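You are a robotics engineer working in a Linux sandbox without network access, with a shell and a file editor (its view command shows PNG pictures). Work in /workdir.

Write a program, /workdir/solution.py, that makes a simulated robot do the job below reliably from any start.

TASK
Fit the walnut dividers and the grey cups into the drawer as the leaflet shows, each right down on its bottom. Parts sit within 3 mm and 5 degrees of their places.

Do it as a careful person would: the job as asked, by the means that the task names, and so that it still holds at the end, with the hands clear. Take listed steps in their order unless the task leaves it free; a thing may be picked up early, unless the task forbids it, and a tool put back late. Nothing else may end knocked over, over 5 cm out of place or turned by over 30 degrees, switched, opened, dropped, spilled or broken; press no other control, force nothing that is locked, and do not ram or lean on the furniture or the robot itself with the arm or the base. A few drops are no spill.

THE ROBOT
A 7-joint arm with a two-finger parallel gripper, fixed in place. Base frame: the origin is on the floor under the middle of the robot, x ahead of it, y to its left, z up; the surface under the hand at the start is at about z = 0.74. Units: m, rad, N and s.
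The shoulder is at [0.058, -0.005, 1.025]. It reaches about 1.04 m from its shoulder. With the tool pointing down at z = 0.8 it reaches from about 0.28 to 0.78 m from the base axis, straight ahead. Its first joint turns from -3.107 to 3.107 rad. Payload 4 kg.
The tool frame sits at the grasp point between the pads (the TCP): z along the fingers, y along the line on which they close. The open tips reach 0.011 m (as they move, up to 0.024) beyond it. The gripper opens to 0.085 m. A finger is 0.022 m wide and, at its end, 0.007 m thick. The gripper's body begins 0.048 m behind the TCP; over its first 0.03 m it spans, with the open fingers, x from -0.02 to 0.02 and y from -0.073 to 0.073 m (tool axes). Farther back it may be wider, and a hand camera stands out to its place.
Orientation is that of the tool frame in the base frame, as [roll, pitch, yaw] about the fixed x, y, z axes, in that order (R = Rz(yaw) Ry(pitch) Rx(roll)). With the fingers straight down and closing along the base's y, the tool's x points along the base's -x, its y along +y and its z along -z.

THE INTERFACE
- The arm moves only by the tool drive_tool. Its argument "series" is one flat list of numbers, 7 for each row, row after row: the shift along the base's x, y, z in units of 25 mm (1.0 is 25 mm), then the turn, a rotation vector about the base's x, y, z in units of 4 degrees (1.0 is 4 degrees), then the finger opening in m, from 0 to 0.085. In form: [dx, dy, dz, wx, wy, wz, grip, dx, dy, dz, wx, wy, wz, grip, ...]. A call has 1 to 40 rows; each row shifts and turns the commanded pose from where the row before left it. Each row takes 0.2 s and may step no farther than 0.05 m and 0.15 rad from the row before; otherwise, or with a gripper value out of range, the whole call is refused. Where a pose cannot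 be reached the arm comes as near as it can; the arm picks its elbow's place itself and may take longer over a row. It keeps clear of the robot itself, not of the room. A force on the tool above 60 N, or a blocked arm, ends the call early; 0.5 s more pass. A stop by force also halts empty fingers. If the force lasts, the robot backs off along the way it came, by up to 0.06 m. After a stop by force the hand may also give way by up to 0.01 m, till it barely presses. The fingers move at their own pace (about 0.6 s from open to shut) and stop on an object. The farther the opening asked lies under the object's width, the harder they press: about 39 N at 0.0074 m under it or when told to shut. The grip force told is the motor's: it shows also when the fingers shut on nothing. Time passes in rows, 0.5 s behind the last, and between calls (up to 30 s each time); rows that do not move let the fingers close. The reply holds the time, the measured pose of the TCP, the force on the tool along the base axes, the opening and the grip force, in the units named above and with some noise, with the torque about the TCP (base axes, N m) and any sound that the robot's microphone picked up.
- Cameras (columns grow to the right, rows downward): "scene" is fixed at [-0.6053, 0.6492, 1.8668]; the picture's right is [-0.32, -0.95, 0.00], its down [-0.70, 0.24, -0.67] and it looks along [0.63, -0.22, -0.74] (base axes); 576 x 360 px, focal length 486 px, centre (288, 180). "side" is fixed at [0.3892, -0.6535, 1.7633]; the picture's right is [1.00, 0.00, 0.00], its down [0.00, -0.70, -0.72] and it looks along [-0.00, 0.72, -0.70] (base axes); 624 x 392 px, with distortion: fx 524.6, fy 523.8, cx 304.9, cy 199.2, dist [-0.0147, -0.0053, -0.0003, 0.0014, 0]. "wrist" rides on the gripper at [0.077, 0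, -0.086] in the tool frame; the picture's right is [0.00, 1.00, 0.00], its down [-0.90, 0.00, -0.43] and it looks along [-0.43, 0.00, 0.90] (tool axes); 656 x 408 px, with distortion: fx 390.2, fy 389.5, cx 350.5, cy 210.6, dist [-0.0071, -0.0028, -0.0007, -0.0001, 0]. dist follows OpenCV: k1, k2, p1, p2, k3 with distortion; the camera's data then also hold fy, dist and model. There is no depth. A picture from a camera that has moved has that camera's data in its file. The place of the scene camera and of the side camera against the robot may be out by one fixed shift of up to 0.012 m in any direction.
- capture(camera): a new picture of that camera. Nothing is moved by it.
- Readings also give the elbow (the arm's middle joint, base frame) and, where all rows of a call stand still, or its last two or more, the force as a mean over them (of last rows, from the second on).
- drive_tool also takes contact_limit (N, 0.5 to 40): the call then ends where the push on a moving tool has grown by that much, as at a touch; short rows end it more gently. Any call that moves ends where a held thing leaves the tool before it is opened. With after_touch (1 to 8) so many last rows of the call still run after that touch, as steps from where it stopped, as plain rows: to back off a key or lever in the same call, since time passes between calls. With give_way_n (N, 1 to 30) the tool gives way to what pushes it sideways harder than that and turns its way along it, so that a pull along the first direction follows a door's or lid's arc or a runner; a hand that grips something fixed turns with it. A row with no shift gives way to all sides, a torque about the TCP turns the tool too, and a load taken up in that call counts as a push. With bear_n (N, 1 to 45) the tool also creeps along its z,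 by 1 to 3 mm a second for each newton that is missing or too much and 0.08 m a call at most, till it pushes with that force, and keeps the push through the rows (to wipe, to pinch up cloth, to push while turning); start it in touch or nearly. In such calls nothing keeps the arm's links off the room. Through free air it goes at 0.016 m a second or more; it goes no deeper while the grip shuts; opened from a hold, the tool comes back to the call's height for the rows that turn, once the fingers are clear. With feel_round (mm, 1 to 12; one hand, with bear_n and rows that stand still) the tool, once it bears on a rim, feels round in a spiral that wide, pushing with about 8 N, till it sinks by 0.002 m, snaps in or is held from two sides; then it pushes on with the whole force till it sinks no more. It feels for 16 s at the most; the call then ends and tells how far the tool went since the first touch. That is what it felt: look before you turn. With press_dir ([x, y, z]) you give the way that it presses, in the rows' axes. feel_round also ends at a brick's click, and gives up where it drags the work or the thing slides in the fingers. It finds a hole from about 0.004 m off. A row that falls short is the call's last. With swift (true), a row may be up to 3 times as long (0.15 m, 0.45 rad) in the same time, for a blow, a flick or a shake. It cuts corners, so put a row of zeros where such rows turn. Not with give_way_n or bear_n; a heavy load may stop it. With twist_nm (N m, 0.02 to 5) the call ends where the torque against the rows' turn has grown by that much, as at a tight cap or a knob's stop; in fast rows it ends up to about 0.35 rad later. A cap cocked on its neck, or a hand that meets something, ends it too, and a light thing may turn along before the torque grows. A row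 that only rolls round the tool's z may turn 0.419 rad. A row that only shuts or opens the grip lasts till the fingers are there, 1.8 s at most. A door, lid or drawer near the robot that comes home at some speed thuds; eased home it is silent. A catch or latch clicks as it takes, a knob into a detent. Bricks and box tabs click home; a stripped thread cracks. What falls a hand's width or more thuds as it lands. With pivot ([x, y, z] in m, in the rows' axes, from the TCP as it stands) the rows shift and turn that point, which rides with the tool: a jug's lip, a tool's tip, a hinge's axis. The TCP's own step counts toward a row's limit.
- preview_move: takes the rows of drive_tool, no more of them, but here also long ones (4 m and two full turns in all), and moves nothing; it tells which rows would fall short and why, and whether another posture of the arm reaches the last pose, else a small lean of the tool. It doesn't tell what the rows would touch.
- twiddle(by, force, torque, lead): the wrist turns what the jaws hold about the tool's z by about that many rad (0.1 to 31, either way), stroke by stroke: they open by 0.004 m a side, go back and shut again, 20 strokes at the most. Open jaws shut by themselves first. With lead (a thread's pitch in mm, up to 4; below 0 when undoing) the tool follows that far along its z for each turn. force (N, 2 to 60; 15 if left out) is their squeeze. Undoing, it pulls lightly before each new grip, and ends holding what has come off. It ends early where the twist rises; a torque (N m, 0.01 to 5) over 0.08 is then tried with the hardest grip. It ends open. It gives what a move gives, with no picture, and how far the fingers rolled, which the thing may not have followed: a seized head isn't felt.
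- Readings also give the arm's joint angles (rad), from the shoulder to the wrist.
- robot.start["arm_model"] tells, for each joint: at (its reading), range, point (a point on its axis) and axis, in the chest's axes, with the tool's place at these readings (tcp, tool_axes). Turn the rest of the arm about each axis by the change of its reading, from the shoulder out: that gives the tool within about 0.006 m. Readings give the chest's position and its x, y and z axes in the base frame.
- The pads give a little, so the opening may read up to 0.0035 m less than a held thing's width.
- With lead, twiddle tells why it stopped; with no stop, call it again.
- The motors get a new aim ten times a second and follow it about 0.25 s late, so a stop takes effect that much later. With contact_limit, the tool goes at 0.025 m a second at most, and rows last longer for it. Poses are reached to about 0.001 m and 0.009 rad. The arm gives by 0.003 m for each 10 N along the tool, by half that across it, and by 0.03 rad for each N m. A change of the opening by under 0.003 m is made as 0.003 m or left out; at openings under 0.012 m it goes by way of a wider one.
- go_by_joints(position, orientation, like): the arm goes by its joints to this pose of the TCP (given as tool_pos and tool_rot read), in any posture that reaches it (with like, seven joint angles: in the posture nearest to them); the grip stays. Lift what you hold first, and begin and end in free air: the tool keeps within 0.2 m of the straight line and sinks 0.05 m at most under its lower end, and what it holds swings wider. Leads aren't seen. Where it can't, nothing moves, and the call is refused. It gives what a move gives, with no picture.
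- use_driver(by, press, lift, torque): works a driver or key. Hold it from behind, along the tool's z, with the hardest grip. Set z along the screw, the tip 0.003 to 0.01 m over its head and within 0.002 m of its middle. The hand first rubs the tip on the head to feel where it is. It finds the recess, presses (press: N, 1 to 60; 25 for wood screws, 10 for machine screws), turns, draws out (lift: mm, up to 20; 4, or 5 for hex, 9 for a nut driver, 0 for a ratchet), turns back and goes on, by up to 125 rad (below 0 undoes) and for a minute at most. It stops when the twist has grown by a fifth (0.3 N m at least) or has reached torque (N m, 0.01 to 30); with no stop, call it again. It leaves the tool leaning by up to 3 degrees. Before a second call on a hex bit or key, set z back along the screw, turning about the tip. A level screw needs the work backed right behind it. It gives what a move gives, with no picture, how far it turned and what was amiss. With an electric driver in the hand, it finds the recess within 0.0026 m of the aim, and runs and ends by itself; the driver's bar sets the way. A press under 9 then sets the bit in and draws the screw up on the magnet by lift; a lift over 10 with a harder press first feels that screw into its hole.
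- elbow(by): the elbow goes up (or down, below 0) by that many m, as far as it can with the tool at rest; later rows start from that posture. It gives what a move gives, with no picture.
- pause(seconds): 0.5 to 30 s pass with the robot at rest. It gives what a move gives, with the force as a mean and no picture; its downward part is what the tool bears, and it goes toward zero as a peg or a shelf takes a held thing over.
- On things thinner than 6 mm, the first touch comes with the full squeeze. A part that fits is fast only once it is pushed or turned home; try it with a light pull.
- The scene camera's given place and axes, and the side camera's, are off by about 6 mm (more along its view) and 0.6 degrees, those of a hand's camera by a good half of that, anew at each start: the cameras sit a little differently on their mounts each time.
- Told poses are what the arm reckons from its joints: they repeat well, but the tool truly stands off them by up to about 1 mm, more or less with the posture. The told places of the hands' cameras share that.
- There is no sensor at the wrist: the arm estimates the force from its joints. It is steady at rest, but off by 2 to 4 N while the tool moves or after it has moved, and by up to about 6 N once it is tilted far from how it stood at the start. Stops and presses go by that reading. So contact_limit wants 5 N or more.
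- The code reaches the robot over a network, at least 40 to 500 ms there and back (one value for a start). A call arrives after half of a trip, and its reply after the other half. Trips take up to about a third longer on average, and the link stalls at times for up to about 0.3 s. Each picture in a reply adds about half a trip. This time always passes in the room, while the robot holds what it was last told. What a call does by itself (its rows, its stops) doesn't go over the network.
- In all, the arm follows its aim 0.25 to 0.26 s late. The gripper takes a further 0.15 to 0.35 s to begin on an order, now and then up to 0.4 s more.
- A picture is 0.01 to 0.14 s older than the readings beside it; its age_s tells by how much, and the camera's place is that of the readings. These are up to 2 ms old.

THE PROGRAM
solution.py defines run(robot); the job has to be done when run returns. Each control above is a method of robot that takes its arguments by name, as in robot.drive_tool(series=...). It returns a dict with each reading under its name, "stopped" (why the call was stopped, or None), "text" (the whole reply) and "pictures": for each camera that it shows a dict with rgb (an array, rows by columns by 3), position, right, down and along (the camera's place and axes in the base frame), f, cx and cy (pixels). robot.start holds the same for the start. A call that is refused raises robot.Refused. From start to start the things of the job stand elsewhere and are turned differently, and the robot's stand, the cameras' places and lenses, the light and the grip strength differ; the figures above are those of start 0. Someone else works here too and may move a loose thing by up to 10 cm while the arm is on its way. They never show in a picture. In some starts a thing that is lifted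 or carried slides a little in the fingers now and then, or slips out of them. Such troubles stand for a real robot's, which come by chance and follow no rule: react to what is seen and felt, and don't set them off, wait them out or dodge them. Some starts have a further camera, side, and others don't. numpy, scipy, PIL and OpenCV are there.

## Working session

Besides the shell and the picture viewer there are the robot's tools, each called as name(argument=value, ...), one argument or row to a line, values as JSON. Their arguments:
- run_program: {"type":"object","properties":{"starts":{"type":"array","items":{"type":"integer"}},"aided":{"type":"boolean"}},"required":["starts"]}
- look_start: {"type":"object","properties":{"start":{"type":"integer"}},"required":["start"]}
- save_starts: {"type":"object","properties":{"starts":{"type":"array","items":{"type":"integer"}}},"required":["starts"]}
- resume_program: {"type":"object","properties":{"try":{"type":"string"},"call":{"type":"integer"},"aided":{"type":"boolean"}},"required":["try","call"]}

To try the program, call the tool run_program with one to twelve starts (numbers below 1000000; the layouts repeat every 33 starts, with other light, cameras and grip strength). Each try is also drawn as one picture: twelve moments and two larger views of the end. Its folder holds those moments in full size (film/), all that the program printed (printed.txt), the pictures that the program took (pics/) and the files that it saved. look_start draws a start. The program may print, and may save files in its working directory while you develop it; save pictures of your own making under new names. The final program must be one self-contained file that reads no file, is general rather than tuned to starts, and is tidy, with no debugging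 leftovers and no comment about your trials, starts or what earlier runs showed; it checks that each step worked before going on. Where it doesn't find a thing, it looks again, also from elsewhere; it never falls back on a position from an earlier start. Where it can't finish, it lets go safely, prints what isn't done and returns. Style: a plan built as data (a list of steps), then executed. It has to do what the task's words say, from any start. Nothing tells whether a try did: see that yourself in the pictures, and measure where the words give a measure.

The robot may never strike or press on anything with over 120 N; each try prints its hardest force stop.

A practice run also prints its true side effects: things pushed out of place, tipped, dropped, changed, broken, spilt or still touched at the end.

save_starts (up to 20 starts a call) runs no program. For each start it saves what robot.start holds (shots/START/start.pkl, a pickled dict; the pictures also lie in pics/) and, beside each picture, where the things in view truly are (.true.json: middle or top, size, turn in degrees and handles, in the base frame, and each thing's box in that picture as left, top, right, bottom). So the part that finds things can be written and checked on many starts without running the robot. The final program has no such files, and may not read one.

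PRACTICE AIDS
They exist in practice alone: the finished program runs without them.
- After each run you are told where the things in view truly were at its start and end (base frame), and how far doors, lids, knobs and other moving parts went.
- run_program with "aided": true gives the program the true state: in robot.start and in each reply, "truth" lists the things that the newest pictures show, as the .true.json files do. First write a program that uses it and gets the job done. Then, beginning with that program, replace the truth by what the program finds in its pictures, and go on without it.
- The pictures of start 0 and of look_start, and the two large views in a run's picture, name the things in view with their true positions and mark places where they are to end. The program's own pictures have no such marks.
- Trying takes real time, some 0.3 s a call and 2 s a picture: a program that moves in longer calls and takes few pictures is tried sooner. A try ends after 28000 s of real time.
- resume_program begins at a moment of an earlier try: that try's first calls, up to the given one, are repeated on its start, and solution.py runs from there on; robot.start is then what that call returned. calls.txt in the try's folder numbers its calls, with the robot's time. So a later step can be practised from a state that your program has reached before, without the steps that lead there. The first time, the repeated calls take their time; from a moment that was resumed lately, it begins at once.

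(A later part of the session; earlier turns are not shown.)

```bash
cd /workdir; cat src/p2_vision.py | head -420
```

```text
# ---------------------------------------------------------------------------------- pictures

def ramp(values, low, high):
    return np.clip((values - low) / (high - low), 0, 1).astype(np.float32)


def camera_pose(picture):
    T = pose(*picture["position"])
    T[:3, :3] = Rotation.from_matrix(np.c_[picture["right"], picture["down"], picture["along"]]).as_matrix()
    return T


class View:
    """A picture with its camera. For the hand camera, the fingers are masked out."""

    def __init__(self, picture, tool=None, mount=None, opening=None):
        self.image = cv2.GaussianBlur(np.asarray(picture["rgb"], np.float32), (0, 0), 0.7)
        self.camera = camera_pose(picture) if tool is None else tool @ mount
        self.focal = np.array([picture["f"], picture.get("fy", picture["f"])])
        self.centre = np.array([picture["cx"], picture["cy"]]) - 0.5
        self.lens = np.asarray(picture.get("dist", np.zeros(5)), float)
        self.tool, self.opening = tool, opening
        self.free = np.ones(self.image.shape[:2], np.uint8)
        if tool is not None:
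            for box in finger_boxes(opening):
                outline = cv2.convexHull(self.project(carry(tool, lattice(*box))).round().astype(np.int32))
                cv2.fillConvexPoly(self.free, outline, 0)
        self.free = cv2.erode(self.free, np.ones((9, 9), np.uint8), borderValue=0)

    def project(self, points):
        seen = carry(inv(self.camera), points)
        x, y = np.clip(seen[:, :2] / np.maximum(seen[:, 2:], MM), -2, 2).T
        k1, k2, p1, p2, k3 = self.lens
        r = np.minimum(x * x + y * y, 2)
        bend = 1 + r * (k1 + r * (k2 + r * k3))
        return self.centre + self.focal * np.c_[x * bend + 2 * p1 * x * y + p2 * (r + 2 * x * x),
                                                y * bend + 2 * p2 * x * y + p1 * (r + 2 * y * y)]

    def shows(self, points, bodies=()):
        """Which of the points are in the picture, behind neither a finger nor one of the bodies."""
        shown = self.read(self.free, points) > 0
        for solid, T in bodies:
            shown[shown] = ~solid.hides(carry(inv(T), self.camera[:3, 3]), carry(inv(T), points[shown]))
        return shown

    def rays(self):
        """The directions of every fourth pixel, rows by columns by 3."""
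        rows, columns = (np.arange(1.5, size, 4) for size in self.free.shape)
        matrix = np.r_[np.c_[np.diag(self.focal), self.centre], [[0, 0, 1]]]
        flat = cv2.undistortPoints(lattice(rows, columns)[:, None, ::-1].copy(), matrix, self.lens)[:, 0]
        rays = np.c_[flat, np.ones(len(flat))] @ self.camera[:3, :3].T
        return (rays / norm(rays, axis=1)[:, None]).reshape(len(rows), -1, 3)

    def ranges(self, bodies):
        """How far those rays run before they meet one of the bodies."""
        rays = self.rays()
        hits = [solid.entry(carry(inv(T), self.camera[:3, 3]), rays.reshape(-1, 3) @ T[:3, :3]) for solid, T in bodies]
        return np.min(hits + [np.full(rays[..., 0].size, 9.0)], axis=0).reshape(rays.shape[:2])

    def read(self, layer, points):
        pixels = (self.project(points) + 0.5) * layer.shape[1] / self.free.shape[1]
        pixels = np.clip(pixels.astype(int), 0, np.array(layer.shape[1::-1]) - 1)
        return layer[pixels[:, 1], pixels[:, 0]]

    def layer(self, name):
        """How much each pixel looks like walnut, pale wood or the dark inside of a cup: 0 to 1."""
        logs = np.log(self.image + 6)
        red, yellow, light = logs[..., 0] - logs[..., 1], logs[..., 1] - logs[..., 2], self.image[..., 1]
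        grey = (abs(red) < 0.22) & (-0.3 < yellow) & (yellow < 0.17) & (light > 90)
        if grey.mean() > 0.05:                      # whatever the cast, wood is yellower than the table
            grey &= yellow < np.percentile(yellow[grey], 20) + 0.08
            red, yellow = red - np.median(red[grey]), yellow - np.median(yellow[grey])
            light = light / np.percentile(light[grey], 30)
        else:
            light = light / 160
        walnut = ramp(red - 0.45 * yellow, 0.05, 0.13) * ramp(yellow, 0.0, 0.08)
        return {"walnut": walnut, "walnut top": walnut * ramp(light, -0.6, 0.8),
                "pale": ramp(yellow, 0.04, 0.12) * ramp(red, -0.04, 0.0) * (1 - walnut),
                "dark": ramp(light, 0.75, 0.3) * ramp(red, 0.16, 0.08) * ramp(yellow, 0.2, 0.1)}[name]

    def edge_offsets(self, pixels, normals, reach):
        """How far along its normal the nearest clear edge is from each pixel, and its contrast."""
        steps = np.arange(-reach - 1, reach + 1.25, 0.5)
        profile = 0
        for aside in (-1.5, 0, 1.5):
            at = (pixels + aside * normals[:, ::-1] * (1, -1))[:, None] + steps[:, None] * normals[:, None]
            profile = profile + cv2.remap(self.image, at.astype(np.float32), None, cv2.INTER_CUBIC,
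                                          borderMode=cv2.BORDER_REPLICATE) / 3
        slope = norm(profile[:, 2:] - profile[:, :-2], axis=2)
        before, here, after, steps = slope[:, :-2], slope[:, 1:-1], slope[:, 2:], steps[2:-2]
        peaks = here * ((here >= before) & (here > after))
        best = np.arange(len(pixels)), (np.sqrt(peaks) * np.exp(-(steps / reach) ** 2)).argmax(1)
        fine = 0.25 * (before - after)[best] / np.minimum((before - 2 * here + after)[best], -1e-6)
        return steps[best[1]] + np.clip(fine, -0.5, 0.5), peaks[best]


# ---------------------------------------------------------------- fitting shapes to pictures

Fit = namedtuple("Fit", "pose match count information")


def outline(view, solid, T, others=()):
    """The visible edge points of a body, with their pixels, normals and edge numbers."""
    ends = view.project(carry(T, solid.edges.reshape(-1, 3))).reshape(-1, 2, 2)
    lengths = norm(ends[:, 1] - ends[:, 0], axis=1)
    points, along, edge = solid.edge_points(np.clip(lengths / 3.5, 0, 30 + lengths / 10).astype(int))
    shown = view.shows(carry(T, points), [(solid, T), *others])
    points, along, edge = points[shown], along[shown], edge[shown]
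    pixels = view.project(carry(T, points))
    ahead = view.project(carry(T, points + along * MM)) - pixels
    normals = ahead[:, ::-1] * (-1, 1) / np.maximum(norm(ahead, axis=1), 1e-9)[:, None]

    eye = carry(inv(T), view.camera[:3, 3])
    aside = np.cross(points - eye, along)
    aside *= 0.02 * MM / np.maximum(norm(aside, axis=1), 1e-9)[:, None]
    outer = ~(solid.hides(eye, eye + 3 * (points + aside - eye)) & solid.hides(eye, eye + 3 * (points - aside - eye)))
    clear = np.ones(len(points), bool)
    a, b = cKDTree(pixels).query_pairs(4, output_type="ndarray").T
    gaps = abs(((pixels[a] - pixels[b]) * normals[a]).sum(1))
    crowded = (edge[a] != edge[b]) & (abs((normals[a] * normals[b]).sum(1)) > 0.8) & (0.3 < gaps) & (gaps < 3)
    for one, other in ((a, b), (b, a)):
        clear[one[crowded & (outer[other] | ~outer[one])]] = False
    return points[clear], pixels[clear], normals[clear], edge[clear]


def fit(views, solid, guess, doubt, others=(), reaches=(6, 4, 3, 2, 2), start=None, pivot=np.eye(4)):
    """Moves a body till its edges lie on the pictures' edges.

    doubt: how far the guess may be off along and about the axes of the body's pivot, in mm and degrees.
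    The match is the share of the visible edges that have an edge of the picture on them.
    """
    prior = np.diag((np.array(doubt) * np.repeat([MM, DEG], 3)) ** -2.0)
    placed = lambda six: guess @ about(pivot, twist(six))
    six = np.zeros(6) if start is None else untwist(inv(guess @ pivot) @ start @ pivot)
    match, count, information = 0.0, 0, np.zeros((6, 6))
    for reach in reaches:
        slopes, gaps, weights, edges = [], [], [], []
        for number, view in enumerate(views):
            points, pixels, normals, edge = outline(view, solid, placed(six), others)
            if len(points):
                offsets, contrast = view.edge_offsets(pixels, normals, reach)
                moved = [view.project(carry(placed(six + d), points)) for d in 1e-5 * np.eye(6)]
                slopes.append(np.stack([((m - pixels) * normals).sum(1) / 1e-5 for m in moved], 1))
                gaps.append(offsets)
                weights.append(ramp(contrast, 2.5, 9))
                edges.append(edge + number * len(solid.edges))
        if not slopes:
            return Fit(guess, 0.0, 0, information)
        slopes, gaps, weights, edges = map(np.concatenate, (slopes, gaps, weights, edges))
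        members = np.unique(edges)[:, None] == edges
        both, step = np.c_[slopes, gaps], np.zeros(6)
        for width in np.array([1.5, 1, 0.7, 0.5, 0.5, 0.5]) * reach / 1.3:
            # Each point is off by its own noise, and each edge as a whole by its bevel and blur.
            trust = weights / (1 + ((gaps - slopes @ step) / width) ** 2) ** 2 / 0.5 ** 2
            sums = (members * trust) @ both
            normal = (both.T * trust) @ both - (sums.T / (members @ trust + 0.25 ** -2)) @ sums
            information = normal[:6, :6]
            step = np.linalg.solve(information + prior, normal[:6, 6] - prior @ six)
        six = six + step
        met = (abs(gaps - slopes @ step) < 1) & (weights > 0.15)
        match = np.average(met, weights=np.bincount(edges)[edges] ** -0.5)
        count = len(gaps)
    return Fit(placed(six), float(match), count, information)


def search(views, solid, guess, doubt, others=(), span=6 * MM, pivot=np.eye(4)):
    """The best of several fits that start from places round the guess."""
    fits = [fit(views, solid, guess, doubt, others, (7, 5, 3), guess @ pose(x, y), pivot)
            for x, y in lattice((0, -span, span), (0, -span, span))]
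    return fit(views, solid, guess, doubt, others, (3, 2, 2), max(fits, key=lambda f: f.match).pose, pivot)


def calibrate(views, fits):
    """The correction to the camera's seat on the hand, and the drawer's pose, from several views of the drawer."""
    def misfit(x):
        drawer = fits[0].pose @ twist(x[6:])
        terms = [x[:6] / np.repeat([5 * MM, 0.5 * DEG], 3), drawer[2, :2] / (0.05 * DEG),
                 [(drawer[2, 3] - TABLE_Z) / (0.7 * MM)]]
        for view, found in zip(views, fits):
            in_camera = inv(view.camera) @ found.pose
            own = inv(found.information + np.eye(6))
            move = np.stack([untwist(about(in_camera, twist(d))) / 1e-6 for d in 1e-6 * np.eye(6)], 1)
            spread = move @ own @ move.T + np.diag(np.repeat([0.4 * MM, 0.05 * DEG], 3) ** 2)
            error = untwist(inv(view.camera @ twist(x[:6])) @ drawer @ inv(in_camera))
            terms.append(np.linalg.solve(np.linalg.cholesky(spread), error))
        return np.concatenate(terms)

    x = least_squares(misfit, np.zeros(12), x_scale=MM, loss="soft_l1", f_scale=2).x
    return twist(x[:6]), fits[0].pose @ twist(x[6:])


# ----------------------------------------------------------------------- searching the table

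class Chart:
    """A map of the table from above, on which several views are laid over each other."""

    def __init__(self, views, frame, xs, ys, cell):
        self.views, self.frame, self.cell = views, frame, cell
        self.xs, self.ys = np.arange(*xs, cell), np.arange(*ys, cell)

    def agreed(self, name, height, bodies=(), least=2):
        """The lowest value that any view has of each point at this height; 0 where too few views show it."""
        points = carry(self.frame, lattice(self.xs, self.ys, [height]))
        lowest, counts = np.ones(len(points), np.float32), np.zeros(len(points), int)
        for view in self.views:
            shown = view.shows(points, bodies)
            lowest[shown] = np.minimum(lowest[shown], view.read(view.layer(name), points[shown]))
            counts += shown
        return (lowest * (counts >= least)).reshape(len(self.xs), len(self.ys))

    def sample(self, layer, points):
        cells = (carry(inv(self.frame), points)[:, :2] - (self.xs[0], self.ys[0])) / self.cell
        return map_coordinates(layer, cells.T, order=1)

    def score(self, layer, patches, yaw):
        """At each cell, the weighted sum of the layer's means over patches (weight, boxes in mm)."""
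        half = int(max(np.hypot(*np.abs(np.reshape(b, (2, 2))).max(1)) for _, boxes in patches for b in boxes)
                   * MM / self.cell) + 1
        offsets = np.arange(-half, half + 1) * self.cell / MM
        x, y = carry(pose(yaw=-yaw), lattice(offsets, offsets, [0])).T[:2]
        soft = self.cell / MM
        kernel = 0
        for weight, boxes in patches:
            cover = sum(ramp(np.minimum.reduce([x - x0, x1 - x, y - y0, y1 - y]), -soft / 2, soft / 2)
                        for x0, x1, y0, y1 in boxes)
            kernel = kernel + weight * cover / cover.sum()
        return cv2.filter2D(layer, -1, kernel.reshape(len(offsets), -1), borderType=cv2.BORDER_CONSTANT)

    def peaks(self, terms, yaws, least, apart):
        """Score and pose of the places where the (layer, patches) terms add up best."""
        best, turn = np.full((len(self.xs), len(self.ys)), -9, np.float32), 0
        for yaw in yaws:
            total = sum(self.score(layer, patches, yaw) for layer, patches in terms)
            best, turn = np.maximum(best, total), np.where(total > best, yaw, turn)
        found = []
        while best.max() > least and len(found) < 100:
            i, j = np.unravel_index(best.argmax(), best.shape)
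            found.append((best[i, j], self.frame @ pose(self.xs[i], self.ys[j], 0, turn[i, j])))
            best[np.hypot(self.xs[:, None] - self.xs[i], self.ys - self.ys[j]) < apart] = -9
        return found


def frame_boxes(x, y, width):
    """The four sides of a rectangle's border, from its inner half-sizes."""
    return [(-x, x, y, y + width), (-x, x, -y - width, -y), (x, x + width, -y, y), (-x - width, -x, -y, y)]


def spot_drawer(views):
    """The rough pose of the best match for a pale rim with a walnut front, or None."""
    chart = Chart(views, pose(z=TABLE_Z), (-0.3, 1.0), (-0.9, 0.9), 5 * MM)
    rim = [(1, frame_boxes(195, 99, 12)), (-1, [(-140, 140, -45, 45)]), (-0.5, frame_boxes(213, 117, 10))]
    front = [(0.7, [(207, 226, -120, 120)]), (-0.3, [(232, 245, -120, 120)])]
    terms = [(chart.agreed("pale", WALL, least=1), rim), (chart.agreed("walnut", FRONT - 5 * MM, least=1), front)]
    found = chart.peaks(terms, np.arange(0, 360, 3) * DEG, 0.5, 0.2)
    return next((T for _, T in found if 0.25 < norm(T[:2, 3] - SHOULDER[:2]) < 0.8), None)


def trace(chart, layer, T, least):
    """Pose and length of the straight strip of a layer that runs through about this pose."""
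    along, strips = np.arange(-200, 201) * 2 * MM, []
    for turn in np.arange(-7, 7.1, 0.5) * DEG:
        line = T @ pose(yaw=turn)
        profile = chart.sample(layer, carry(line, lattice(along, (-MM, MM), [0]))).reshape(-1, 2).mean(1)
        pieces, _ = label(binary_closing(profile > least, np.ones(7)))
        piece = (pieces == pieces[200]) & (pieces > 0)
        if piece.any():
            strips.append((profile[piece].sum(), line @ pose(along[piece].mean()), np.ptp(along[piece])))
    return max(strips, key=lambda strip: strip[0], default=(0, T, 0))[1:]


def notch_tone(views, T, bodies=()):
    """How solid a long divider at this pose looks where its notches should be. Its grooves leave a bright web."""
    ys, zs = ((-1, 0, 1), [44]) if T[2, 2] > 0.9 else ([0], (30, 34, 38, 42))
    points = carry(T, lattice((65, 67, 131, 133), ys, zs) * MM)
    tones = [view.read(view.layer("walnut top"), points)[view.shows(points, bodies)] for view in views]
    return np.concatenate([[1]] + tones).mean()


def corner_tone(views, solid, T, bodies):
    """How much like walnut a standing divider's least likely corner looks. That tells a shift along its length."""
    corners = solid.middle + lattice((-1, 1), [0], (-1, 1)) * (solid.size / 2 - 3 * MM)
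    patches = [carry(T, corner + lattice((-MM, MM), (-MM, 0, MM), [0])) for corner in corners]
    return min((view.read(view.layer("walnut"), points).mean() for view in views for points in patches
                if view.shows(points, bodies).all()), default=1)


def hollowness(views, T, bodies=()):
    """How clearly a cup at this pose shows slanting inner edges in its mouth: about 1 if that is out of sight."""
    points, values = carry(T, lattice(np.arange(-23.5, 24), np.arange(-23.5, 24), [58]) * MM), []
    for view in views:
        ray = view.camera[:3, 3] - points.mean(0)
        facing = ray @ T[:3, 2] / norm(ray)
        if facing > 0.15 and view.shows(points, bodies).mean() > 0.9:
            shades = np.log(view.read(view.image, points).mean(1) + 6).reshape(8, 6, 8, 6).mean((1, 3))
            values.append((shades - shades.mean(0) - shades.mean(1)[:, None]).std() * facing / 0.018)
    return max(values, default=1)


def nearest_views(views, solid, T):
    corners = carry(T, lattice(*solid.bounds))
    return sorted(views, key=lambda v: norm(v.camera[:3, 3] - T[:3, 3]) - v.shows(corners).sum())[:3]


def surroundings(views, drawer):
    """A chart of the table, and which of its cells lie outside the drawer."""
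    chart = Chart(views, drawer, (-0.7, 0.64), (-0.22, 0.4), 2 * MM)
    x, y = chart.xs[:, None], chart.ys
    return chart, (abs(x - 0.012) > 0.224) | (abs(y) > 0.114 + 0.018 * (x > 0.19))


def spot_parts(views, drawer):
    """The dividers and cups that stand round the drawer, the surest first."""
    chart, outside = surroundings(views, drawer)
    tops, hollows = chart.agreed("walnut top", 8 * MM + PLATE) * outside, chart.agreed("dark", 56 * MM) * outside
    ridge = [(1, [(-28, 28, -2, 2)]), (-1, [(-28, 28, 8, 12), (-28, 28, -12, -8)])]
    square = [(1, [(-24, 24, -24, 24)]), (-1, frame_boxes(30, 30, 6))]
    rough = [Part("cup", T) for _, T in chart.peaks([(hollows, square)], np.arange(0, 90, 3) * DEG, 0.45, 0.05)]
    for score, T in chart.peaks([(tops, ridge)], np.arange(0, 180, 5) * DEG, 0.12, 0.025):
        if all(KINDS[p.kind].solid.distance(carry(inv(p.pose), T[None, :3, 3] + [0, 0, 0.02])) > 0.012 for p in rough):
            T, length = trace(chart, tops, T, 0.3 * score)
            rough += [Part(name, raised(T, kind.foot)) for name, kind in KINDS.items()
                      if name != "cup" and abs(length - kind.solid.size[0]) < 20 * MM]
    found = []
    for part in rough:
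        solid = KINDS[part.kind].solid
        others = [(DRAWER, drawer)] + shapes(p for p in rough if p is not part)
        near = nearest_views(views, solid, part.pose)
        best = fit(near, solid, part.pose, (4, 3, 0.5, 0.2, 0.2, 3), others, (5, 4, 3, 2, 2))
        if best.match > (0.35 if part.kind == "cup" else 0.6) and in_work_area(best.pose[:3, 3], drawer, np.inf):
            ways = best.pose @ solid.turnings("C2" if part.kind == "long divider" else "C1")
            found.append((best.match, Part(part.kind, min(ways, key=lambda T: notch_tone(near, T)))))
            note("    spot", part.kind, best.match, carry(inv(drawer), best.pose[:3, 3])[:2] / MM)
    return [part for _, part in sorted(found, key=lambda one: -one[0])]


def spot_blocks(views, drawer, parts):
    """The slotted blocks, each named after the dividers that it takes."""
    chart, outside = surroundings(views, drawer)
    tops, found = chart.agreed("pale", 22 * MM, shapes(parts), 1) * outside, []
    for name, (solid, _, count) in BLOCKS.items():
        x, y = solid.bounds[:2, 1] / MM
        patches = [(1, [(-x, x, -y, y)]), (-1, frame_boxes(x + 2, y + 2, 8))]
        fits = [fit(nearest_views(views, solid, T), solid, T, (5, 5, 0.3, 0.1, 0.1, 4),
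                    [(DRAWER, drawer)] + shapes(parts), (7, 5, 4, 3, 2, 2))
                for _, T in chart.peaks([(tops, patches)], np.arange(0, 180, 4) * DEG, 0.3, 0.06)[:8]
                if all(norm(T[:2, 3] - block.pose[:2, 3]) > 0.065 for block in found)]
        found += [Part(name, f.pose) for f in sorted(fits, key=lambda f: -f.match)[:count] if f.match > 0.6]
    return found


def in_work_area(points, drawer, front=0.17):
    """Which points lie round the drawer: no farther before it than this, and short of the leaflet behind it."""
    x, y, _ = np.moveaxis(carry(inv(drawer), points), -1, 0)
    return (abs(x) < 0.63) & (-front < y) & (y < np.where(abs(x) < 0.34, 0.3, 0.37))


def spot_fallen(views, drawer, name, bodies, alike, hint=None):
    """The fit of a part that lies or leans anyhow, or None.

    Its silhouette has to cover the pixels of its colour that the bodies of like colour leave unexplained.
    """
    solid, maps, strays = KINDS[name].solid, [], []
    for view in views:
        eye, rays = view.camera[:3, 3], view.rays()
        inside = in_work_area(eye + rays * (TABLE_Z - eye[2]) / rays[..., 2:], drawer)
        colour, free = (cv2.resize(layer.astype(np.float32), rays.shape[1::-1], interpolation=cv2.INTER_AREA)
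                        for layer in (view.layer("dark" if name == "cup" else "walnut"), view.free))
        unexplained = inside & (minimum_filter(view.ranges(alike), 3) > 2)
        value = np.minimum(2 * colour - 1, unexplained) * (free > 0.99)
        maps.append((view, value, view.ranges(bodies)))
        spots = rays[minimum_filter(value, 2) > 0.3]
        if len(spots):
            pairs = spots[RANDOM.integers(len(spots), size=(len(spots) // 2 + 100, 2))]
            levels = TABLE_Z + RANDOM.uniform(0, 0.07, (len(pairs), 1, 1))
            strays.append(eye + pairs * (levels - eye[2]) / pairs[..., 2:])
    if not strays:
        return None

    faces = np.eye(3)[RANDOM.choice(3, 300, p=1 / solid.size / sum(1 / solid.size))] * RANDOM.choice((-1, 1), (300, 1))
    skin = np.where(faces, faces / 2, RANDOM.uniform(-0.5, 0.5, faces.shape)) * solid.size

    def cover(middles, turns):
        points, normals = (np.einsum("nij,mj->nmi", turns.as_matrix(), v) for v in (skin, faces))
        points = points + middles[:, None]
        total = -10.0 * (points[..., 2] < TABLE_Z - 2 * MM).sum(1)
        for view, value, ranges in maps:
            near = view.shows(middles) | view.shows(points[:, 0])
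            rays, flat = view.camera[:3, 3] - points[near], points[near].reshape(-1, 3)
            lengths = norm(rays, axis=2)
            facing = np.maximum((rays * normals[near]).sum(2), 0) / lengths
            shown = lengths < view.read(ranges, flat).reshape(lengths.shape) + 3 * MM
            if name == "cup":                       # only its upright sides are darker than the table
                facing *= 1 - abs(normals[near, :, 2])
            total[near] += (facing * shown * view.read(value, flat).reshape(lengths.shape)).sum(1)
        return total

    pairs = RANDOM.permutation(np.concatenate(strays))[:3000]
    middles, along = pairs.mean(1), pairs[:, 1] - pairs[:, 0]
    turns = Rotation.from_euler("xz", np.c_[RANDOM.uniform(0, np.pi, len(pairs)), np.arctan2(along[:, 1], along[:, 0])])
    for spread in np.geomspace(1, 0.06, 30):
        best = np.resize(np.argsort(-cover(middles, turns))[:60], 420)
        steps = spread * RANDOM.normal(size=(420, 6)) * (np.arange(420) >= 60)[:, None] * RANDOM.random((420, 1))
        middles = middles[best] + turns[best].apply(steps[:, :3] * (0.01 + 0.1 * solid.size))
        turns = turns[best] * Rotation.from_rotvec(steps[:, 3:] * 0.03 / solid.size[[2, 0, 0]])

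    centre, flips = pose(*solid.middle), solid.turnings("T" if name == "cup" else "D2")
    nudges = {"long divider": [pose(x * MM) for x in (0, -10, 10, -20, 20)],
              "short divider": [pose(x * MM, 0, z * MM) @ pitched(turn * DEG)
                                for x, z, turn in lattice((0, -10, 10), (0, -10, 10), (0, 45, 90, 135))]}
    guesses = [twist(np.r_[middles[0], turns[0].as_rotvec()]) @ nudge @ inv(centre) @ flip
               for flip in flips[:1 if name == "short divider" else None] for nudge in nudges.get(name, [np.eye(4)])]
    near = nearest_views(views, solid, guesses[0])
    fits = [fit(near, solid, guess, (4, 4, 4, 8, 4, 4), bodies, (7, 5, 3, 2), pivot=centre)
            for guess in guesses + [hint] * (hint is not None)]
    best = max(fits, key=lambda f: f.match * f.count ** 0.5).pose
    ways = [T for T in best @ flips if T[2, 2] > -0.9]
    if name == "long divider":
        best = min(ways, key=lambda T: notch_tone(near, T, bodies))
```

```bash
cd /workdir; sed -n 420,430p src/p2_vision.py; cat src/p3_arm.py
```

```text
        best = min(ways, key=lambda T: notch_tone(near, T, bodies))
    if name == "cup":                               # where the mouth is in doubt, not the same face is tried each time
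        best = max(ways, key=lambda T: hollowness(near, T, bodies) * RANDOM.uniform(0.7, 1))
    found = fit(near, solid, best, (4, 4, 4, 8, 4, 4), bodies, (3, 2, 2), pivot=centre)
    note("fallen", name, found.match, found.count, cover(middles[:1], turns[:1]), untwist(inv(drawer) @ found.pose @ centre) / U)
    return found


# ----------------------------------------------------------------------------------- the arm

CARRY = 0.91                # a height of the TCP at which a held part clears the drawer


class Trouble(Exception):
    """A step did not work."""


def azimuth(T):
    return np.arctan2(*(T[:2, 3] - SHOULDER[:2])[::-1])


def heading(T):
    """The tool's turn about the vertical, whatever its lean."""
    _, _, z, w = Rotation.from_matrix((T @ inv(FINGERS_DOWN))[:3, :3]).as_quat()
    return 2 * np.arctan2(z, w)


def roll(T):
    """About what the last joint reads at this pose."""
    return wrap(heading(T) - azimuth(T))


def stretch(T):
    """From the shoulder to the wrist at this pose of the tool."""
    return norm(carry(T, WRIST) - SHOULDER)


def wrist_angles(T):
    """About what the last two joints read at this pose, with the elbow straight up."""
    wrist, far = carry(T, WRIST), min(stretch(T), UPPER_ARM + FOREARM - MM)
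    dip = np.arccos((FOREARM ** 2 + far ** 2 - UPPER_ARM ** 2) / (2 * FOREARM * far))
    forearm = pose(yaw=azimuth(pose(*wrist))) @ pitched(dip + np.arccos((wrist[2] - SHOULDER[2]) / stretch(T)))
    x, y, z = (inv(forearm) @ T)[2, :3]
    return np.arccos(z), roll(T) + wrap(np.arctan2(y, x) - roll(T))


def leaned(T, point, angle):
    """The pose turned about a point, so that the wrist comes toward the robot."""
    return about(pose(*point, azimuth(pose(*point))), pitched(-angle)) @ T


def within_reach(T, point, limit=0.72, nearest=0.0):
    """The pose, leaned about a point no more than it takes to have the wrist neither too far nor too near."""
    def excess(option):
        return max(0, stretch(option) - limit, nearest - norm((carry(option, WRIST) - SHOULDER)[:2]))

    way = 1 if stretch(T) > limit else -1
    return min((leaned(T, point, way * angle) for angle in np.arange(0, 60, 0.5) * DEG), key=excess) if excess(T) else T


def between(a, b, share):
    T = np.eye(4)
    T[:3, :3] = twist(untwist(b @ inv(a)) * share)[:3, :3] @ a[:3, :3]
    T[:3, 3] = a[:3, 3] + share * (b[:3, 3] - a[:3, 3])
    return T


def difference(a, b):
    """The shift and the turn, in the base's axes, that lead from pose a to pose b."""
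    return np.r_[b[:3, 3] - a[:3, 3], untwist(b @ inv(a))[3:]]


def rows_for(a, b, step):
    change = difference(a, b)
    return int(np.ceil(max(norm(change[:3]) / step, norm(change[3:]) / 0.13, 1e-6)))


class Arm:
    """Moves the tool to poses, and keeps track of the pose that the arm was last told."""

    def __init__(self, robot):
        self.robot = robot
        self.read(robot.start)
        self.aim, self.grip = self.tool, WIDE_OPEN
        self.mount = inv(self.tool) @ camera_pose(robot.start["pictures"]["wrist"])

    def read(self, reply):
        self.tool = pose(*reply["tool_pos"])
        self.tool[:3, :3] = Rotation.from_euler("xyz", reply["tool_rot"]).as_matrix()
        self.force, self.squeeze = np.array(reply["wrist_force"]), reply["grasp_force"]
        self.opening, self.joints = reply["opening"], reply["joint angles"]
        self.short = next((reply[name] for name in reply if name.startswith("out of reach")), None)
        self.stopped = reply["stopped"] or self.short

    def drive(self, poses, **options):
        """One row for each pose. Tells whether all of them ran."""
        swings = 0
        while poses:
            way = [self.aim] + poses[:40]
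            series = [float(v) for a, b in zip(way, way[1:])
                      for v in (*difference(a, b) / np.repeat([25 * MM, 4 * DEG], 3), self.grip)]
            self.read(self.robot.drive_tool(series=series, **options))
            if not self.stopped:
                self.aim, poses = way[-1], poses[40:]
                continue
            row = int(np.clip(int((re.findall(r"row (\d+)", self.stopped) or [1])[0]), 1, len(way) - 1))
            self.aim = self.tool
            if "row's line" in self.stopped:
                line, gone = way[row][:3, 3] - way[row - 1][:3, 3], self.tool[:3, 3] - way[row - 1][:3, 3]
                self.aim = between(way[row - 1], way[row], np.clip(gone @ line / (line @ line + 1e-12), 0, 1))
                self.aim[2, 3] = self.tool[2, 3]
            cramped = "robot's body" in self.stopped
            if not (cramped or self.short) or swings == 4:
                return False
            swings += 1
            self.read(self.robot.elbow(by=-0.04 if cramped and self.joints[2] * self.joints[0] < 0 else 0.1))
            self.aim = self.tool
            poses = self.rows_to(way[row], 0.02) + poses[row:]
        return True

    def glide(self, poses):
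        """Drives through free air and comes to rest."""
        if not self.drive(poses + poses[-1:]):
            raise Trouble(f"the arm was stopped on its way: {self.stopped}")

    def anchor(self, like=None):
        """Tells the arm its aim as a whole pose, since stops leave the sum of the rows in doubt."""
        angles = Rotation.from_matrix(self.aim[:3, :3]).as_euler("xyz")
        with suppress(self.robot.Refused):
            self.read(self.robot.go_by_joints(position=self.aim[:3, 3].tolist(), orientation=angles.tolist(),
                                              like=like or self.joints))

    def set_elbow(self, target):
        """Keeps the elbow from drifting aside, and leans it away from the mast for work on the far left."""
        side, (_, shoulder, swing, elbow, _, wrist, last) = azimuth(self.aim), self.joints
        lean = float(np.clip(max(side, azimuth(target)) - 60 * DEG, 0, 0.6))
        if abs(swing + lean) > 0.3 or shoulder < 0:
            self.travel(raised(self.aim, max(0, CARRY - self.aim[2, 3])))
            self.anchor([side - lean, abs(shoulder), -lean, elbow, 0, wrist, last + wrap(roll(self.aim) - last)])

    def rows_to(self, target, step):
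        count = rows_for(self.aim, target, step)
        return [between(self.aim, target, (n + 1) / count) for n in range(count)]

    def line(self, target, step=0.025, rest=0, **options):
        return self.drive(self.rows_to(target, step) + [target] * rest, **options)

        self.grip = opening
        self.drive([self.aim] * 2)

    def travel(self, target, height=0.0, step=0.04):
        """Rises to the height, swings round the robot without winding up the wrist, and comes down."""
        ends = [raised(T, max(0, height - T[2, 3])) for T in (self.aim, target)]
        ends = [T if stretch(T) < 0.728 else within_reach(T, T[:3, 3], 0.728) for T in ends]
        rolls = [self.joints[6] + wrap(roll(ends[0]) - self.joints[6]), roll(ends[1])]
        polar = np.array([[azimuth(T), norm(T[:2, 3] - SHOULDER[:2]), T[2, 3], r] for T, r in zip(ends, rolls)])
        leans = [pose(yaw=-heading(T)) @ T for T in ends]
        fine = [between(self.aim, ends[0], s) for s in np.linspace(0, 1, 20)]
        for share in np.linspace(0, 1, 200):
            side, radius, z, turn = polar[0] + share * (polar[1] - polar[0])
            T = pose(yaw=side + turn) @ between(*leans, share)
            T[:3, 3] = SHOULDER[0] + radius * np.cos(side), SHOULDER[1] + radius * np.sin(side), z
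            fine.append(pose(*(SHOULDER - carry(T, WRIST))[:2] * max(0, 1 - 0.728 / stretch(T))) @ T)
        fine += [between(ends[1], target, s) for s in np.linspace(0, 1, 20)]
        changes = np.array([difference(a, b) for a, b in zip(fine, fine[1:])])
        way = np.r_[0, np.cumsum(np.maximum(norm(changes[:, :3], axis=1) / step, norm(changes[:, 3:], axis=1) / 0.14))]
        count = int(way[-1]) + 3
        speeds = np.minimum.reduce([np.ones(count), np.arange(1, count + 1) / 3, np.arange(count, 0, -1) / 3])
        marks = np.interp(np.cumsum(speeds) / speeds.sum() * way[-1], way, np.arange(len(fine)))
        poses = [between(fine[int(m)], fine[min(int(m) + 1, len(fine) - 1)], m % 1) for m in marks[:-1]]
        self.glide(poses + [target])

    def viewpoint(self, point, distance, like, up=8 * DEG):
        """The tool's pose, turned like the given one, for a picture that has the point so far up."""
        T = pose(*-like[:3, 3]) @ like
        T[:3, 3] = point - carry(T @ self.mount, distance * np.array([0, -np.sin(up), np.cos(up)]))
        return within_reach(T, point, 0.70, 0.36)

    def look(self):
        return View(self.robot.capture(camera="wrist")["pictures"]["wrist"], self.tool, self.mount, self.opening)

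    def look_from(self, target):
        self.set_elbow(target)
        try:
            self.travel(target, CARRY)
        except Trouble:
            if not self.short:
                raise
        return self.look()
```

```bash
cd /workdir; sed -n 1,420p src/p4_job.py
```

```text
# -------------------------------------------------------------------------- choosing a grasp

# grip: the tool's pose in the part's frame; goal: the part's next pose; spare: how far over the goal it is let go
Grasp = namedtuple("Grasp", "cost part grip goal spare", defaults=[0.0])


def seat_of(step, turn=0):
    return pose(step.x * MM, step.y * MM, FLOOR, (step.turn + turn) * DEG)


def width_of(kind, grip):
    return abs(grip[:3, 1]) @ np.ptp(KINDS[kind].solid.bounds, axis=1)


def jaws(part, grip):
    """The openings for going round a part, holding it and letting it go."""
    width = width_of(part.kind, grip)
    if width < 0.02:
        scooping = abs((part.pose @ grip)[2, 1]) > 0.9
        return 40 * MM if scooping else width + 8 * MM, 0.0, width + 8 * MM
    return tuple(width + np.array((14, -3, 6) if part.kind == "cup" else (10, -8, 6)) * MM)


def descent(across):
    """The steepest way down for fingers that close along this line."""
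    way = across * across[2] - (0, 0, 1)
    return way / norm(way)


def has_room(tool, openings, bodies, margin=2.5 * MM):
    """Whether the hand keeps clear of the bodies. Its tips may come very near to what is under them."""
    return all(gap(carry(raised(tool, 2 * MM), hand_points(opening)), bodies) > margin for opening in openings)


def apart_from(bodies, part, catalogue=KINDS):
    return [(solid, T) for solid, T in bodies
            if solid is not catalogue[part.kind].solid or norm(T[:3, 3] - part.pose[:3, 3]) > 10 * MM]


def grip_on(kind, side, tilt, bite):
    """The tool's pose in the part's frame, with the camera toward one side and tilted up on it."""
    tips = KINDS[kind].solid.bounds[2, 1] - bite * MM + 11 * MM * abs(np.sin(tilt))
    at_tips = pose(z=tips, yaw=side * DEG) @ pitched(-tilt) @ FINGERS_DOWN
    return at_tips @ pose(z=-tip_reach(width_of(kind, at_tips)))


def seating_grasps(step, part, drawer):
    """Grasps by the faces that take a standing part to its place. The fingers cannot follow a cup into its cell."""
    kind = KINDS[step.kind]
    for own in (0, 90) if step.kind == "cup" else (0,):
        turned = part._replace(pose=part.pose @ pose(yaw=own * DEG))
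        for side, tilt, bite in lattice((0, 180), np.arange(-20, 51, 2) * DEG, kind.bites):
            grip = grip_on(step.kind, side, tilt, bite)
            cost = abs(tilt) + max(0, -tilt) + 0.2 * DEG * (25 - bite) ** 1.5
            spare = (bite - 12) * MM if step.kind == "cup" else 0.0
            for turn in kind.turns:
                seat = drawer @ seat_of(step, turn)
                if stretch(raised(seat @ grip, spare + 0.1)) < 0.724:
                    yield Grasp(cost, turned, grip, seat, spare)


def loose_grips(part, bodies, tilts=range(-50, 71, 5)):
    """Cost and grip for the ways to take a part from above, however it lies, each as deep as there is room for."""
    solid, others = KINDS[part.kind].solid, apart_from(bodies, part)
    alongs = (0, -12, 12, -45, 45) if solid.size[0] > 0.1 else (0, -12, 12)
    for axis, side in lattice((0, 1, 2), (1, -1)):
        across, width = side * part.pose[:3, axis], solid.size[axis]
        if width > 0.07 or abs(across[2]) > 0.75:
            continue
        down, top = descent(across), np.eye(4)
        top[:3] = np.c_[np.cross(across, down), across, down, solid.surface(part.pose, down)]
        for tilt, along in lattice(tilts, alongs) * (DEG, MM):
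            for depth in np.array([24, 18, 14, 11, 9, 8, 7, 6, 5, 4]) * MM:
                tips = top @ pose(along, 0, depth - 11 * MM * abs(np.sin(tilt))) @ pitched(tilt)
                tool = tips @ pose(z=-tip_reach(width))
                grip = inv(part.pose) @ tool
                if has_room(tool, [width], others) and has_room(tool, jaws(part, grip)[:1], bodies):
                    yield 2 * abs(across[2]) + abs(along) / 0.03 + 6 * MM / depth, part, grip
                    break


def on_the_front(kind, y):
    """A divider's pose in the drawer's frame when it lies flat on the walnut front, its top edge jutting inward."""
    x, z = BOARD.bounds[0, 0] + 4 * MM + PLATE / 2, FRONT + KINDS[kind].solid.size[1] / 2
    return pose(x, y, z, -np.pi / 2) @ rolled(np.pi / 2)


def scooping_grips(part, drawer):
    """Grips by the faces on a divider that lies on the front. The lower finger tips it up as they shut."""
    off = inv(drawer @ on_the_front(part.kind, 0)) @ part.pose
    if off[2, 2] > 0.99 and norm(off[1:3, 3]) < 5 * MM:
        tipped = part._replace(pose=about(drawer @ pose(BOARD.bounds[0, 1], 0, FRONT), pitched(22 * DEG)) @ part.pose)
        for side, tilt in lattice((0, 180), (0, 20 * DEG, 40 * DEG)):
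            yield tilt, tipped, grip_on(part.kind, side, tilt, 17)


def free_spots(drawer, bodies):
    """The three handiest places on the table that have room for a cup."""
    spots = [drawer @ pose(x, y) for x, y in lattice(np.arange(-0.44, 0.45, 0.055), np.arange(-0.08, 0.21, 0.055))]
    spots = [pose(*T[:3, 3], azimuth(T)) for T in spots if gap(carry(T, [(0, 0, 0.08)]), bodies) > 0.079]
    return sorted(spots, key=lambda T: abs(norm(T[:2, 3] - SHOULDER[:2]) - 0.53) + 0.1 * abs(azimuth(T)))[:3]


def righting_grasps(part, places, drawer, bodies):
    """Grasps that stand a part up in one of the places.

    At a higher cost they only bring it to where it can be taken better: a divider flat on the front,
    a cup on its side with its mouth neither toward the robot nor away from it.
    """
    solid, others = KINDS[part.kind].solid, apart_from(bodies, part)
    turns = solid.turnings({"cup": "O", "short divider": "D2"}.get(part.kind, "C2"))
    turns = [turn for turn in turns if part.kind != "cup" or turn[2, 2] + abs(turn[1, 2]) > 0.5]
    goals, scoops = [(0.0, place) for place in places], list(scooping_grips(part, drawer))
    if part.kind != "cup" and not scoops:
        goals += [(4 - 5 * y, drawer @ on_the_front(part.kind, y)) for y in (0.04, 0, -0.04)]
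    goals = [(cost + 4 * (abs(turn[2, 2]) < 0.5), goal @ turn) for cost, goal in goals for turn in turns
             if gap(carry(raised(goal, 3 * MM), solid.rim), others) > 0.3 * MM]

    def stoop(tool):
        """The cost of the tool's lean. The wrist keeps clear of the robot, and of what lies beyond the work area."""
        wrist = carry(tool, WRIST)
        x, y, _ = carry(inv(drawer), wrist)
        allowed = norm((wrist - SHOULDER)[:2]) > 0.27 and abs(x) < 0.63 and y < 0.3 and tool[2, 2] < -0.3
        return 2 + 2 * tool[2, 2] + 20 * max(0, azimuth(pose(*wrist)) - 85 * DEG) ** 2 if allowed else np.inf

    for cost, taken, grip in [*loose_grips(part, bodies), *scoops]:
        cost += stoop(taken.pose @ grip)
        for extra, goal in goals:
            if abs((goal @ grip)[2, 1]) < 0.1 and cost + stoop(goal @ grip) < np.inf:
                yield Grasp(cost + extra + stoop(goal @ grip), taken, grip, goal)


def strain(tool):
    """The cost of a pose to the arm. It may lean a little to make up for a lack of reach."""
    short = max(0, stretch(raised(tool, 20 * MM)) - 0.724)
    if short > 25 * MM or stretch(tool) < 0.3:
        return np.inf
    bend, spin = wrist_angles(tool)
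    turn = max(abs(spin), abs(roll(tool)))
    if bend > 110 * DEG or turn > 165 * DEG:
        return np.inf
    return short / MM * 3 * DEG + 0.03 * turn + 5 * max(0, turn - 150 * DEG)


def choose_grasp(grasps, bodies):
    """The easiest of the grasps that have reach and room at both ends of the way, or None."""
    options = []
    for grasp in grasps:
        taking, leaving = grasp.part.pose @ grasp.grip, raised(grasp.goal @ grasp.grip, grasp.spare)
        cost = grasp.cost + strain(taking) + strain(leaving) + 0.2 * stretch(taking)
        if cost < np.inf:
            options.append((cost, grasp, taking, leaving))
    for _, grasp, taking, leaving in sorted(options, key=lambda option: option[0]):
        (wide, _, free), width = jaws(grasp.part, grasp.grip), width_of(grasp.part.kind, grasp.grip)
        others = apart_from(bodies, grasp.part)
        if has_room(leaving, (free, width), others, 1.5 * MM) and has_room(taking, [wide], others):
            return grasp
    return None


def fingertips_on(solid, T, bodies):
    """The poses in which the shut hand has room to press on the middle of a body, the steepest first."""
    tools = [pose(yaw=yaw_of(T) + turn) @ pitched(tilt) @ FINGERS_DOWN
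             for turn, tilt in lattice((0, 90, 180, 270), np.arange(-40, 41, 10)) * DEG]
    tools = [pose(*solid.surface(T, tool[:3, 2])) @ tool @ pose(z=-tip_reach(0) - 11 * MM * abs(tool[2, 0]))
             for tool in tools]
    tools = [tool for tool in tools if has_room(tool, [0], bodies)]
    return sorted(tools, key=lambda tool: strain(tool) + 20 * tool[2, 2])


def free_to_shift(tools, shifts, bodies):
    """The first of the poses from which the shut hand can make these shifts, or None."""
    return next((tool for tool in tools if all(
        strain(T) < np.inf and has_room(T, [0], bodies) for T in (pose(*shift) @ tool for shift in shifts))), None)


def choose_drag(part, bodies, blocks):
    """The tool's pose and its shifts that draw a divider to where the fingers have room round it, or None.

    An empty block in the way is shoved ahead by the divider, which then comes back a little.
    """
    solid, firm = KINDS[part.kind].solid, apart_from(bodies, part)
    tools, middle = fingertips_on(solid, part.pose, firm + blocks), carry(part.pose, solid.middle)
    core = carry(raised(part.pose, 3 * MM), np.clip(solid.rim, *(solid.bounds + (3 * MM, -3 * MM)).T))
    core = np.array([middle] + [point for point in core if gap(point[None], firm) > MM])
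    level = max(TABLE_Z, carry(part.pose, solid.rim)[:, 2].min()) + solid.size[1] / 2
    flat = pose(*middle[:2], level, yaw_of(part.pose)) @ rolled(np.pi / 2) @ pose(*-solid.middle)
    outline, face = carry(raised(flat, 2 * MM), solid.rim), part.pose[:3, 1] * np.sign(part.pose[2, 1])

    def free_run(points, way, others):
        return next((s for s in np.arange(4, 160, 4) * MM if gap(points + s * way, others) == 0), 0.16)

    options = []
    for turn in np.arange(0, 360, 22.5) * DEG:
        way = pose(yaw=yaw_of(flat) + turn)[:3, 0]
        if tools and way @ face < 0.75:             # the fingers cannot pull a steep face toward themselves
            runs = [free_run(outline, way, [block]) if way @ (block[1][:3, 3] - middle) > 0 else 1 for block in blocks]
            distances = np.arange(8 * MM, free_run(core, way, firm) - 4 * MM, 8 * MM)
            for distance, beyond in lattice(distances, (0, 17 * MM)):
                shoves = np.maximum(0, distance + beyond + 3 * MM - np.array(runs))
                options.append((distance + beyond + 4 * sum(shoves), way, distance, beyond, shoves))
    for _, way, distance, beyond, shoves in sorted(options, key=lambda option: option[0])[:300]:
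        after = firm + [(block, pose(*s * way) @ T) for (block, T), s in zip(blocks, shoves)]
        moved = part._replace(pose=pose(*(distance - 3 * MM) * way) @ flat)
        if any(strain(moved.pose @ grip) < np.inf for _, _, grip in loose_grips(moved, after, [0])):
            shifts = [0 * way, (distance + beyond + 5 * MM) * way] + [(distance - 4 * MM) * way] * int(beyond > 0)
            tool = free_to_shift(tools, shifts, firm)
            if tool is not None:
                return tool, shifts
    return None


# ------------------------------------------------------------------------ a part in the hand

class Load:
    """A part in the fingers. It may slide down in them, and it swivels easily about their tips."""

    SLIDES = (0.3, 1.5, 8, 0.1, 0.3, 0.4), [pose(z=-depth * MM) for depth in (0, 4, 8, 12, 16)]
    SWIVELS = (0.3, 1, 0.3, 0.1, 8, 0.4), [pitched(angle * DEG) for angle in (0, -4, 4, -8, 8)]

    def __init__(self, grasp, held, home):
        self.grasp, self.home, self.kind = grasp, home, grasp.part.kind
        self.solid = KINDS[self.kind].solid
        self.half = self.solid.bounds[0, 1]
        self.held = self.seen = held        # in the tool frame: as reckoned, and as the last picture had it
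        self.slid = 0.0

    def tips(self):
        return pose(*carry(inv(self.seen), (0, 0, 0.02)))

    def moved(self, T, change):
        return T @ about(self.tips(), change)

    def compare(self, view, motions, others=()):
        """Which of these motions since the last picture fits this one best: its match, and its shift and turn."""
        (doubt, starts), guess, pivot = motions, view.tool @ self.seen, self.tips()
        fits = [fit([view], self.solid, guess, doubt, others, (7, 5, 3, 2, 2), self.moved(guess, start), pivot)
                for start in starts]
        found = max(fits, key=lambda f: f.match + 0.05 * (f is fits[0]))
        return found.match, untwist(inv(guess @ pivot) @ found.pose @ pivot)

    def slide(self, depth):
        self.slid += depth
        self.held = self.held @ pose(z=-depth)

    def check(self, view):
        """Takes in a slide since the grasp. Tells how far beside the middle of the fingers the part appears."""
        match, change = self.compare(view, self.SLIDES)
        note("   hand", match, change / U)
        if match < 0.75 * KINDS[self.kind].match or change[2] > 4 * MM:
            raise Trouble(f"the {self.kind} does not sit in the fingers as it was taken")
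        self.held = self.moved(self.held, pose(yaw=change[5]))
        if change[2] < -3 * MM:
            self.slide(-change[2] - 0.7 * MM)
        self.seen = self.moved(self.seen, twist(change))
        aside = self.seen[1, 3] - self.held[1, 3]
        self.seen = pose(y=-aside) @ self.seen
        return aside

    def settle(self, view):
        """Takes in how the part has moved since a grasp of any sort."""
        _, across, ahead = self.grasp.grip[:3, :3].T
        if width_of(self.kind, self.grasp.grip) < 0.02 and ahead[2] < -0.5:
            depth = -self.compare(view, self.SLIDES)[1][2]
            return self.slide(depth * (depth > 3 * MM))
        starts = [twist(np.r_[ahead * depth * MM, across * angle * DEG])
                  for depth, angle in lattice((0, 6, 12), (0, -10, 10))]
        match, change = self.compare(view, ((3, 3, 3, 5, 5, 5), starts))
        note("   settle", match, change / U)
        if match > 0.6:
            self.held = self.seen = self.moved(self.seen, twist(change))

    def follow(self, view, others):
        """Takes in a slide or a swivel since the last picture."""
        (match, swivel), (rival, slide) = (self.compare(view, m, others) for m in (self.SWIVELS, self.SLIDES))
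        note("   follow", match, swivel[4] / DEG, rival, slide[2] / MM)
        if slide[2] < -2 * MM and rival > match - 0.03 and (rival > match + 0.05 or abs(swivel[4]) > 1.5 * DEG):
            self.slide(-slide[2])
            self.seen = self.moved(self.seen, twist(slide))
            if rival < match + 0.05:
                raise Trouble(f"the {self.kind} has moved in the fingers")
        else:
            self.held = self.moved(self.held, pitched(swivel[4]))
            self.seen = self.moved(self.seen, twist(swivel))


GENTLE = 7                  # N
# Where to try next if a part does not go in: mm away from the end that was held up, and mm across.
OFFSETS = [(0, 0), (0.7, 0), (0.3, 0.8), (0.3, -0.8), (1.5, 0), (0.7, 1.5), (0.7, -1.5)]
RUB = [(0, 0), (1, 0), (1, 1), (0, 1), (-1, 1), (-1, 0), (-1, -1), (0, -1), (1, -1), (0, 0),
       (-1, 1), (-1, -1), (0, 0), (1, 1), (0, 0)]


def ledges(step):
    """The heights of a part's bottom at which it has to slip into grooves, notches or a cell."""
    if step.kind == "long divider":
        return [WALL]
    if step.kind == "crossbar":
        return [WALL, FLOOR + PLATE / 2]
    return [WALL, FLOOR + PLATE] if step.y or step.kind == "cup" else [FLOOR + PLATE]


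class Insertion:
    """Lowers the part in hand into its place, ledge by ledge."""

    def __init__(self, job, step):
        self.job, self.arm, self.load = job, job.arm, job.load
        self.seat, self.ledges = inv(job.drawer) @ job.load.grasp.goal, ledges(step)
        self.margin = 4 * MM + self.load.half * DEG         # above a ledge, the part is clear of it
        self.depth = 3 * MM + self.load.half * 3 * DEG      # below it, an end that is held up shows
        self.inward = -np.sign(step.y) * self.seat[1, :2] * (step.kind == "short divider")
        self.shift = np.zeros(2)
        self.steer_by_load()

    def steer_by_load(self):
        self.unslid = self.load.held @ pose(z=self.load.slid)

    def at(self, height, aside=(0, 0), yaw=0):
        """The tool's pose that has the part's bottom at this height over the table."""
        part = pose(*(self.shift + aside), height - FLOOR + self.load.slid, yaw)
        return self.job.drawer @ self.seat @ part @ inv(self.unslid)

    def offset(self):
        return untwist(inv(self.job.drawer @ self.seat) @ self.arm.tool @ self.load.held)

    def ends(self):
        bottom = [(-self.load.half, 0, 0), (self.load.half, 0, 0)]
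        return carry(inv(self.job.drawer) @ self.arm.tool @ self.load.held, bottom)[:, 2]

    def height(self):
        return self.ends().mean()

    def see_drawer(self, view):
        """Corrects the drawer's pose by a picture. Gives the match."""
        found = fit([view], self.job.filled, self.job.drawer, (2, 2, 0.5, 0.05, 0.05, 0.3),
                    [(self.load.solid, view.tool @ self.load.seen)], pivot=pose(*self.seat[:2, 3], WALL))
        note("   drawer", found.match, untwist(inv(self.job.drawer @ self.seat) @ found.pose @ self.seat) / U, "ends", self.ends() / MM, true_part(self.arm.tool @ self.load.held))
        if found.match > 0.55:
            self.job.drawer = found.pose
        return found.match

    def approach(self):
        for _ in range(3):
            self.arm.travel(self.at(FRONT + self.margin + 2 * MM), CARRY)
            view = self.arm.look()
            self.arm.mount = pose(y=-self.load.check(view)) @ self.arm.mount
            view.camera = view.tool @ self.arm.mount
            if self.see_drawer(view) > 0.55:
                return
            self.job.find_drawer()
        raise Trouble("the drawer is not where it was")

    def line_up(self, height):
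        """Over the place. The wrist ignores small turns, so it is brought to its heading by larger ones."""
        self.steer_by_load()
        self.arm.glide(self.arm.rows_to(self.at(height), 0.015))
        self.arm.anchor()
        for kick in (1.2, -1.5, 1.8, -2.1, 2.4, -2.7):
            note("   settle", self.offset() / U)
            if abs(self.offset()[5]) * self.load.half < 0.4 * MM:
                break
            self.arm.glide([self.at(height, yaw=kick * DEG), self.at(height)])

    def push(self, ledge, below):
        """Down past a ledge. Once one end is in, a long part swings a little so that the other finds its groove."""
        start = min(ledge + self.margin, self.height())
        rows = self.arm.rows_to(self.at(start), 5 * MM)
        rows += [self.at(height) for height in np.arange(start, below - 3 * MM, -1.5 * MM)[1:]]
        for n, height in enumerate(np.arange(below - 4 * MM, below - self.depth, -MM)):
            rows.append(self.at(height, yaw=(1, 0, -1, 0)[n % 4] * DEG * (self.load.half > 0.05)))
        free = self.arm.drive(rows + [self.at(below - self.depth)], contact_limit=GENTLE)
        note("  push", ledge / MM, self.shift / MM, free, self.offset() / U, self.arm.force)
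        if not free and ledge != self.ledges[0]:
            pressed = self.height() - 3 * MM
            self.arm.drive([self.at(pressed, 1.5 * MM * np.array(aside)) for aside in RUB])
            note("  rub", pressed / MM, self.offset() / U, self.arm.force)
            if self.height() < pressed + MM:
                free = self.arm.line(self.at(below - self.depth), 1.5 * MM, contact_limit=GENTLE)
                note("  push on", free, self.offset() / U, self.arm.force)

    def clear(self, ledge):
        """Gets both ends past a ledge. A picture may make too much of a slide, so a slid part goes deeper."""
        first, held_up = ledge == self.ledges[0], 0
        base = 0.6 * MM * self.inward if first else self.shift
        for away, across in OFFSETS:
            self.shift = base + np.array([-held_up * away, across]) * MM
            if first:
                self.line_up(ledge + self.margin)
            below = ledge - min(self.load.slid, 4 * MM)
            self.push(ledge, below)
            view = self.arm.look()
            self.load.follow(view, [(self.job.filled, self.job.drawer)])
            if self.see_drawer(view) < 0.4:
                raise Trouble("the drawer has been moved")
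            if self.ends().max() < below - self.depth / 2 - 0.5 * MM:
                self.shift = self.shift - 0.6 * MM * self.inward * first
                return
            slope = np.diff(self.ends())[0]
            held_up = np.sign(slope) * (abs(slope) > self.depth / 2)
            swivel = abs(untwist(inv(self.unslid) @ self.load.held)[4])
            note("  FAILED", ledge / MM, "swivel", swivel / DEG, "held up", held_up)
            if first:
                self.arm.line(raised(self.arm.aim, ledge + self.margin - self.ends().min()), 6 * MM)
            elif swivel > 4 * DEG:
                break
            else:
                self.arm.line(raised(self.arm.aim, 4 * MM))
        raise Trouble(f"the {self.load.kind} does not go in")

    def sink(self):
        """Down till the part meets the floor, or as far as the fingers may go."""
        lowest = FLOOR - self.load.slid + (self.load.grasp.spare or -3 * MM)
        rows = self.arm.rows_to(self.at(min(FLOOR + 16 * MM, self.height())), 4 * MM)
        rows += [self.at(height) for height in np.arange(lowest, min(FLOOR + 16 * MM, self.height()), 1.5 * MM)[::-1]]
        free = self.arm.drive(rows, contact_limit=GENTLE)
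        note("  sink", self.shift / MM, free, self.offset() / U, self.arm.force)

    def run(self):
```

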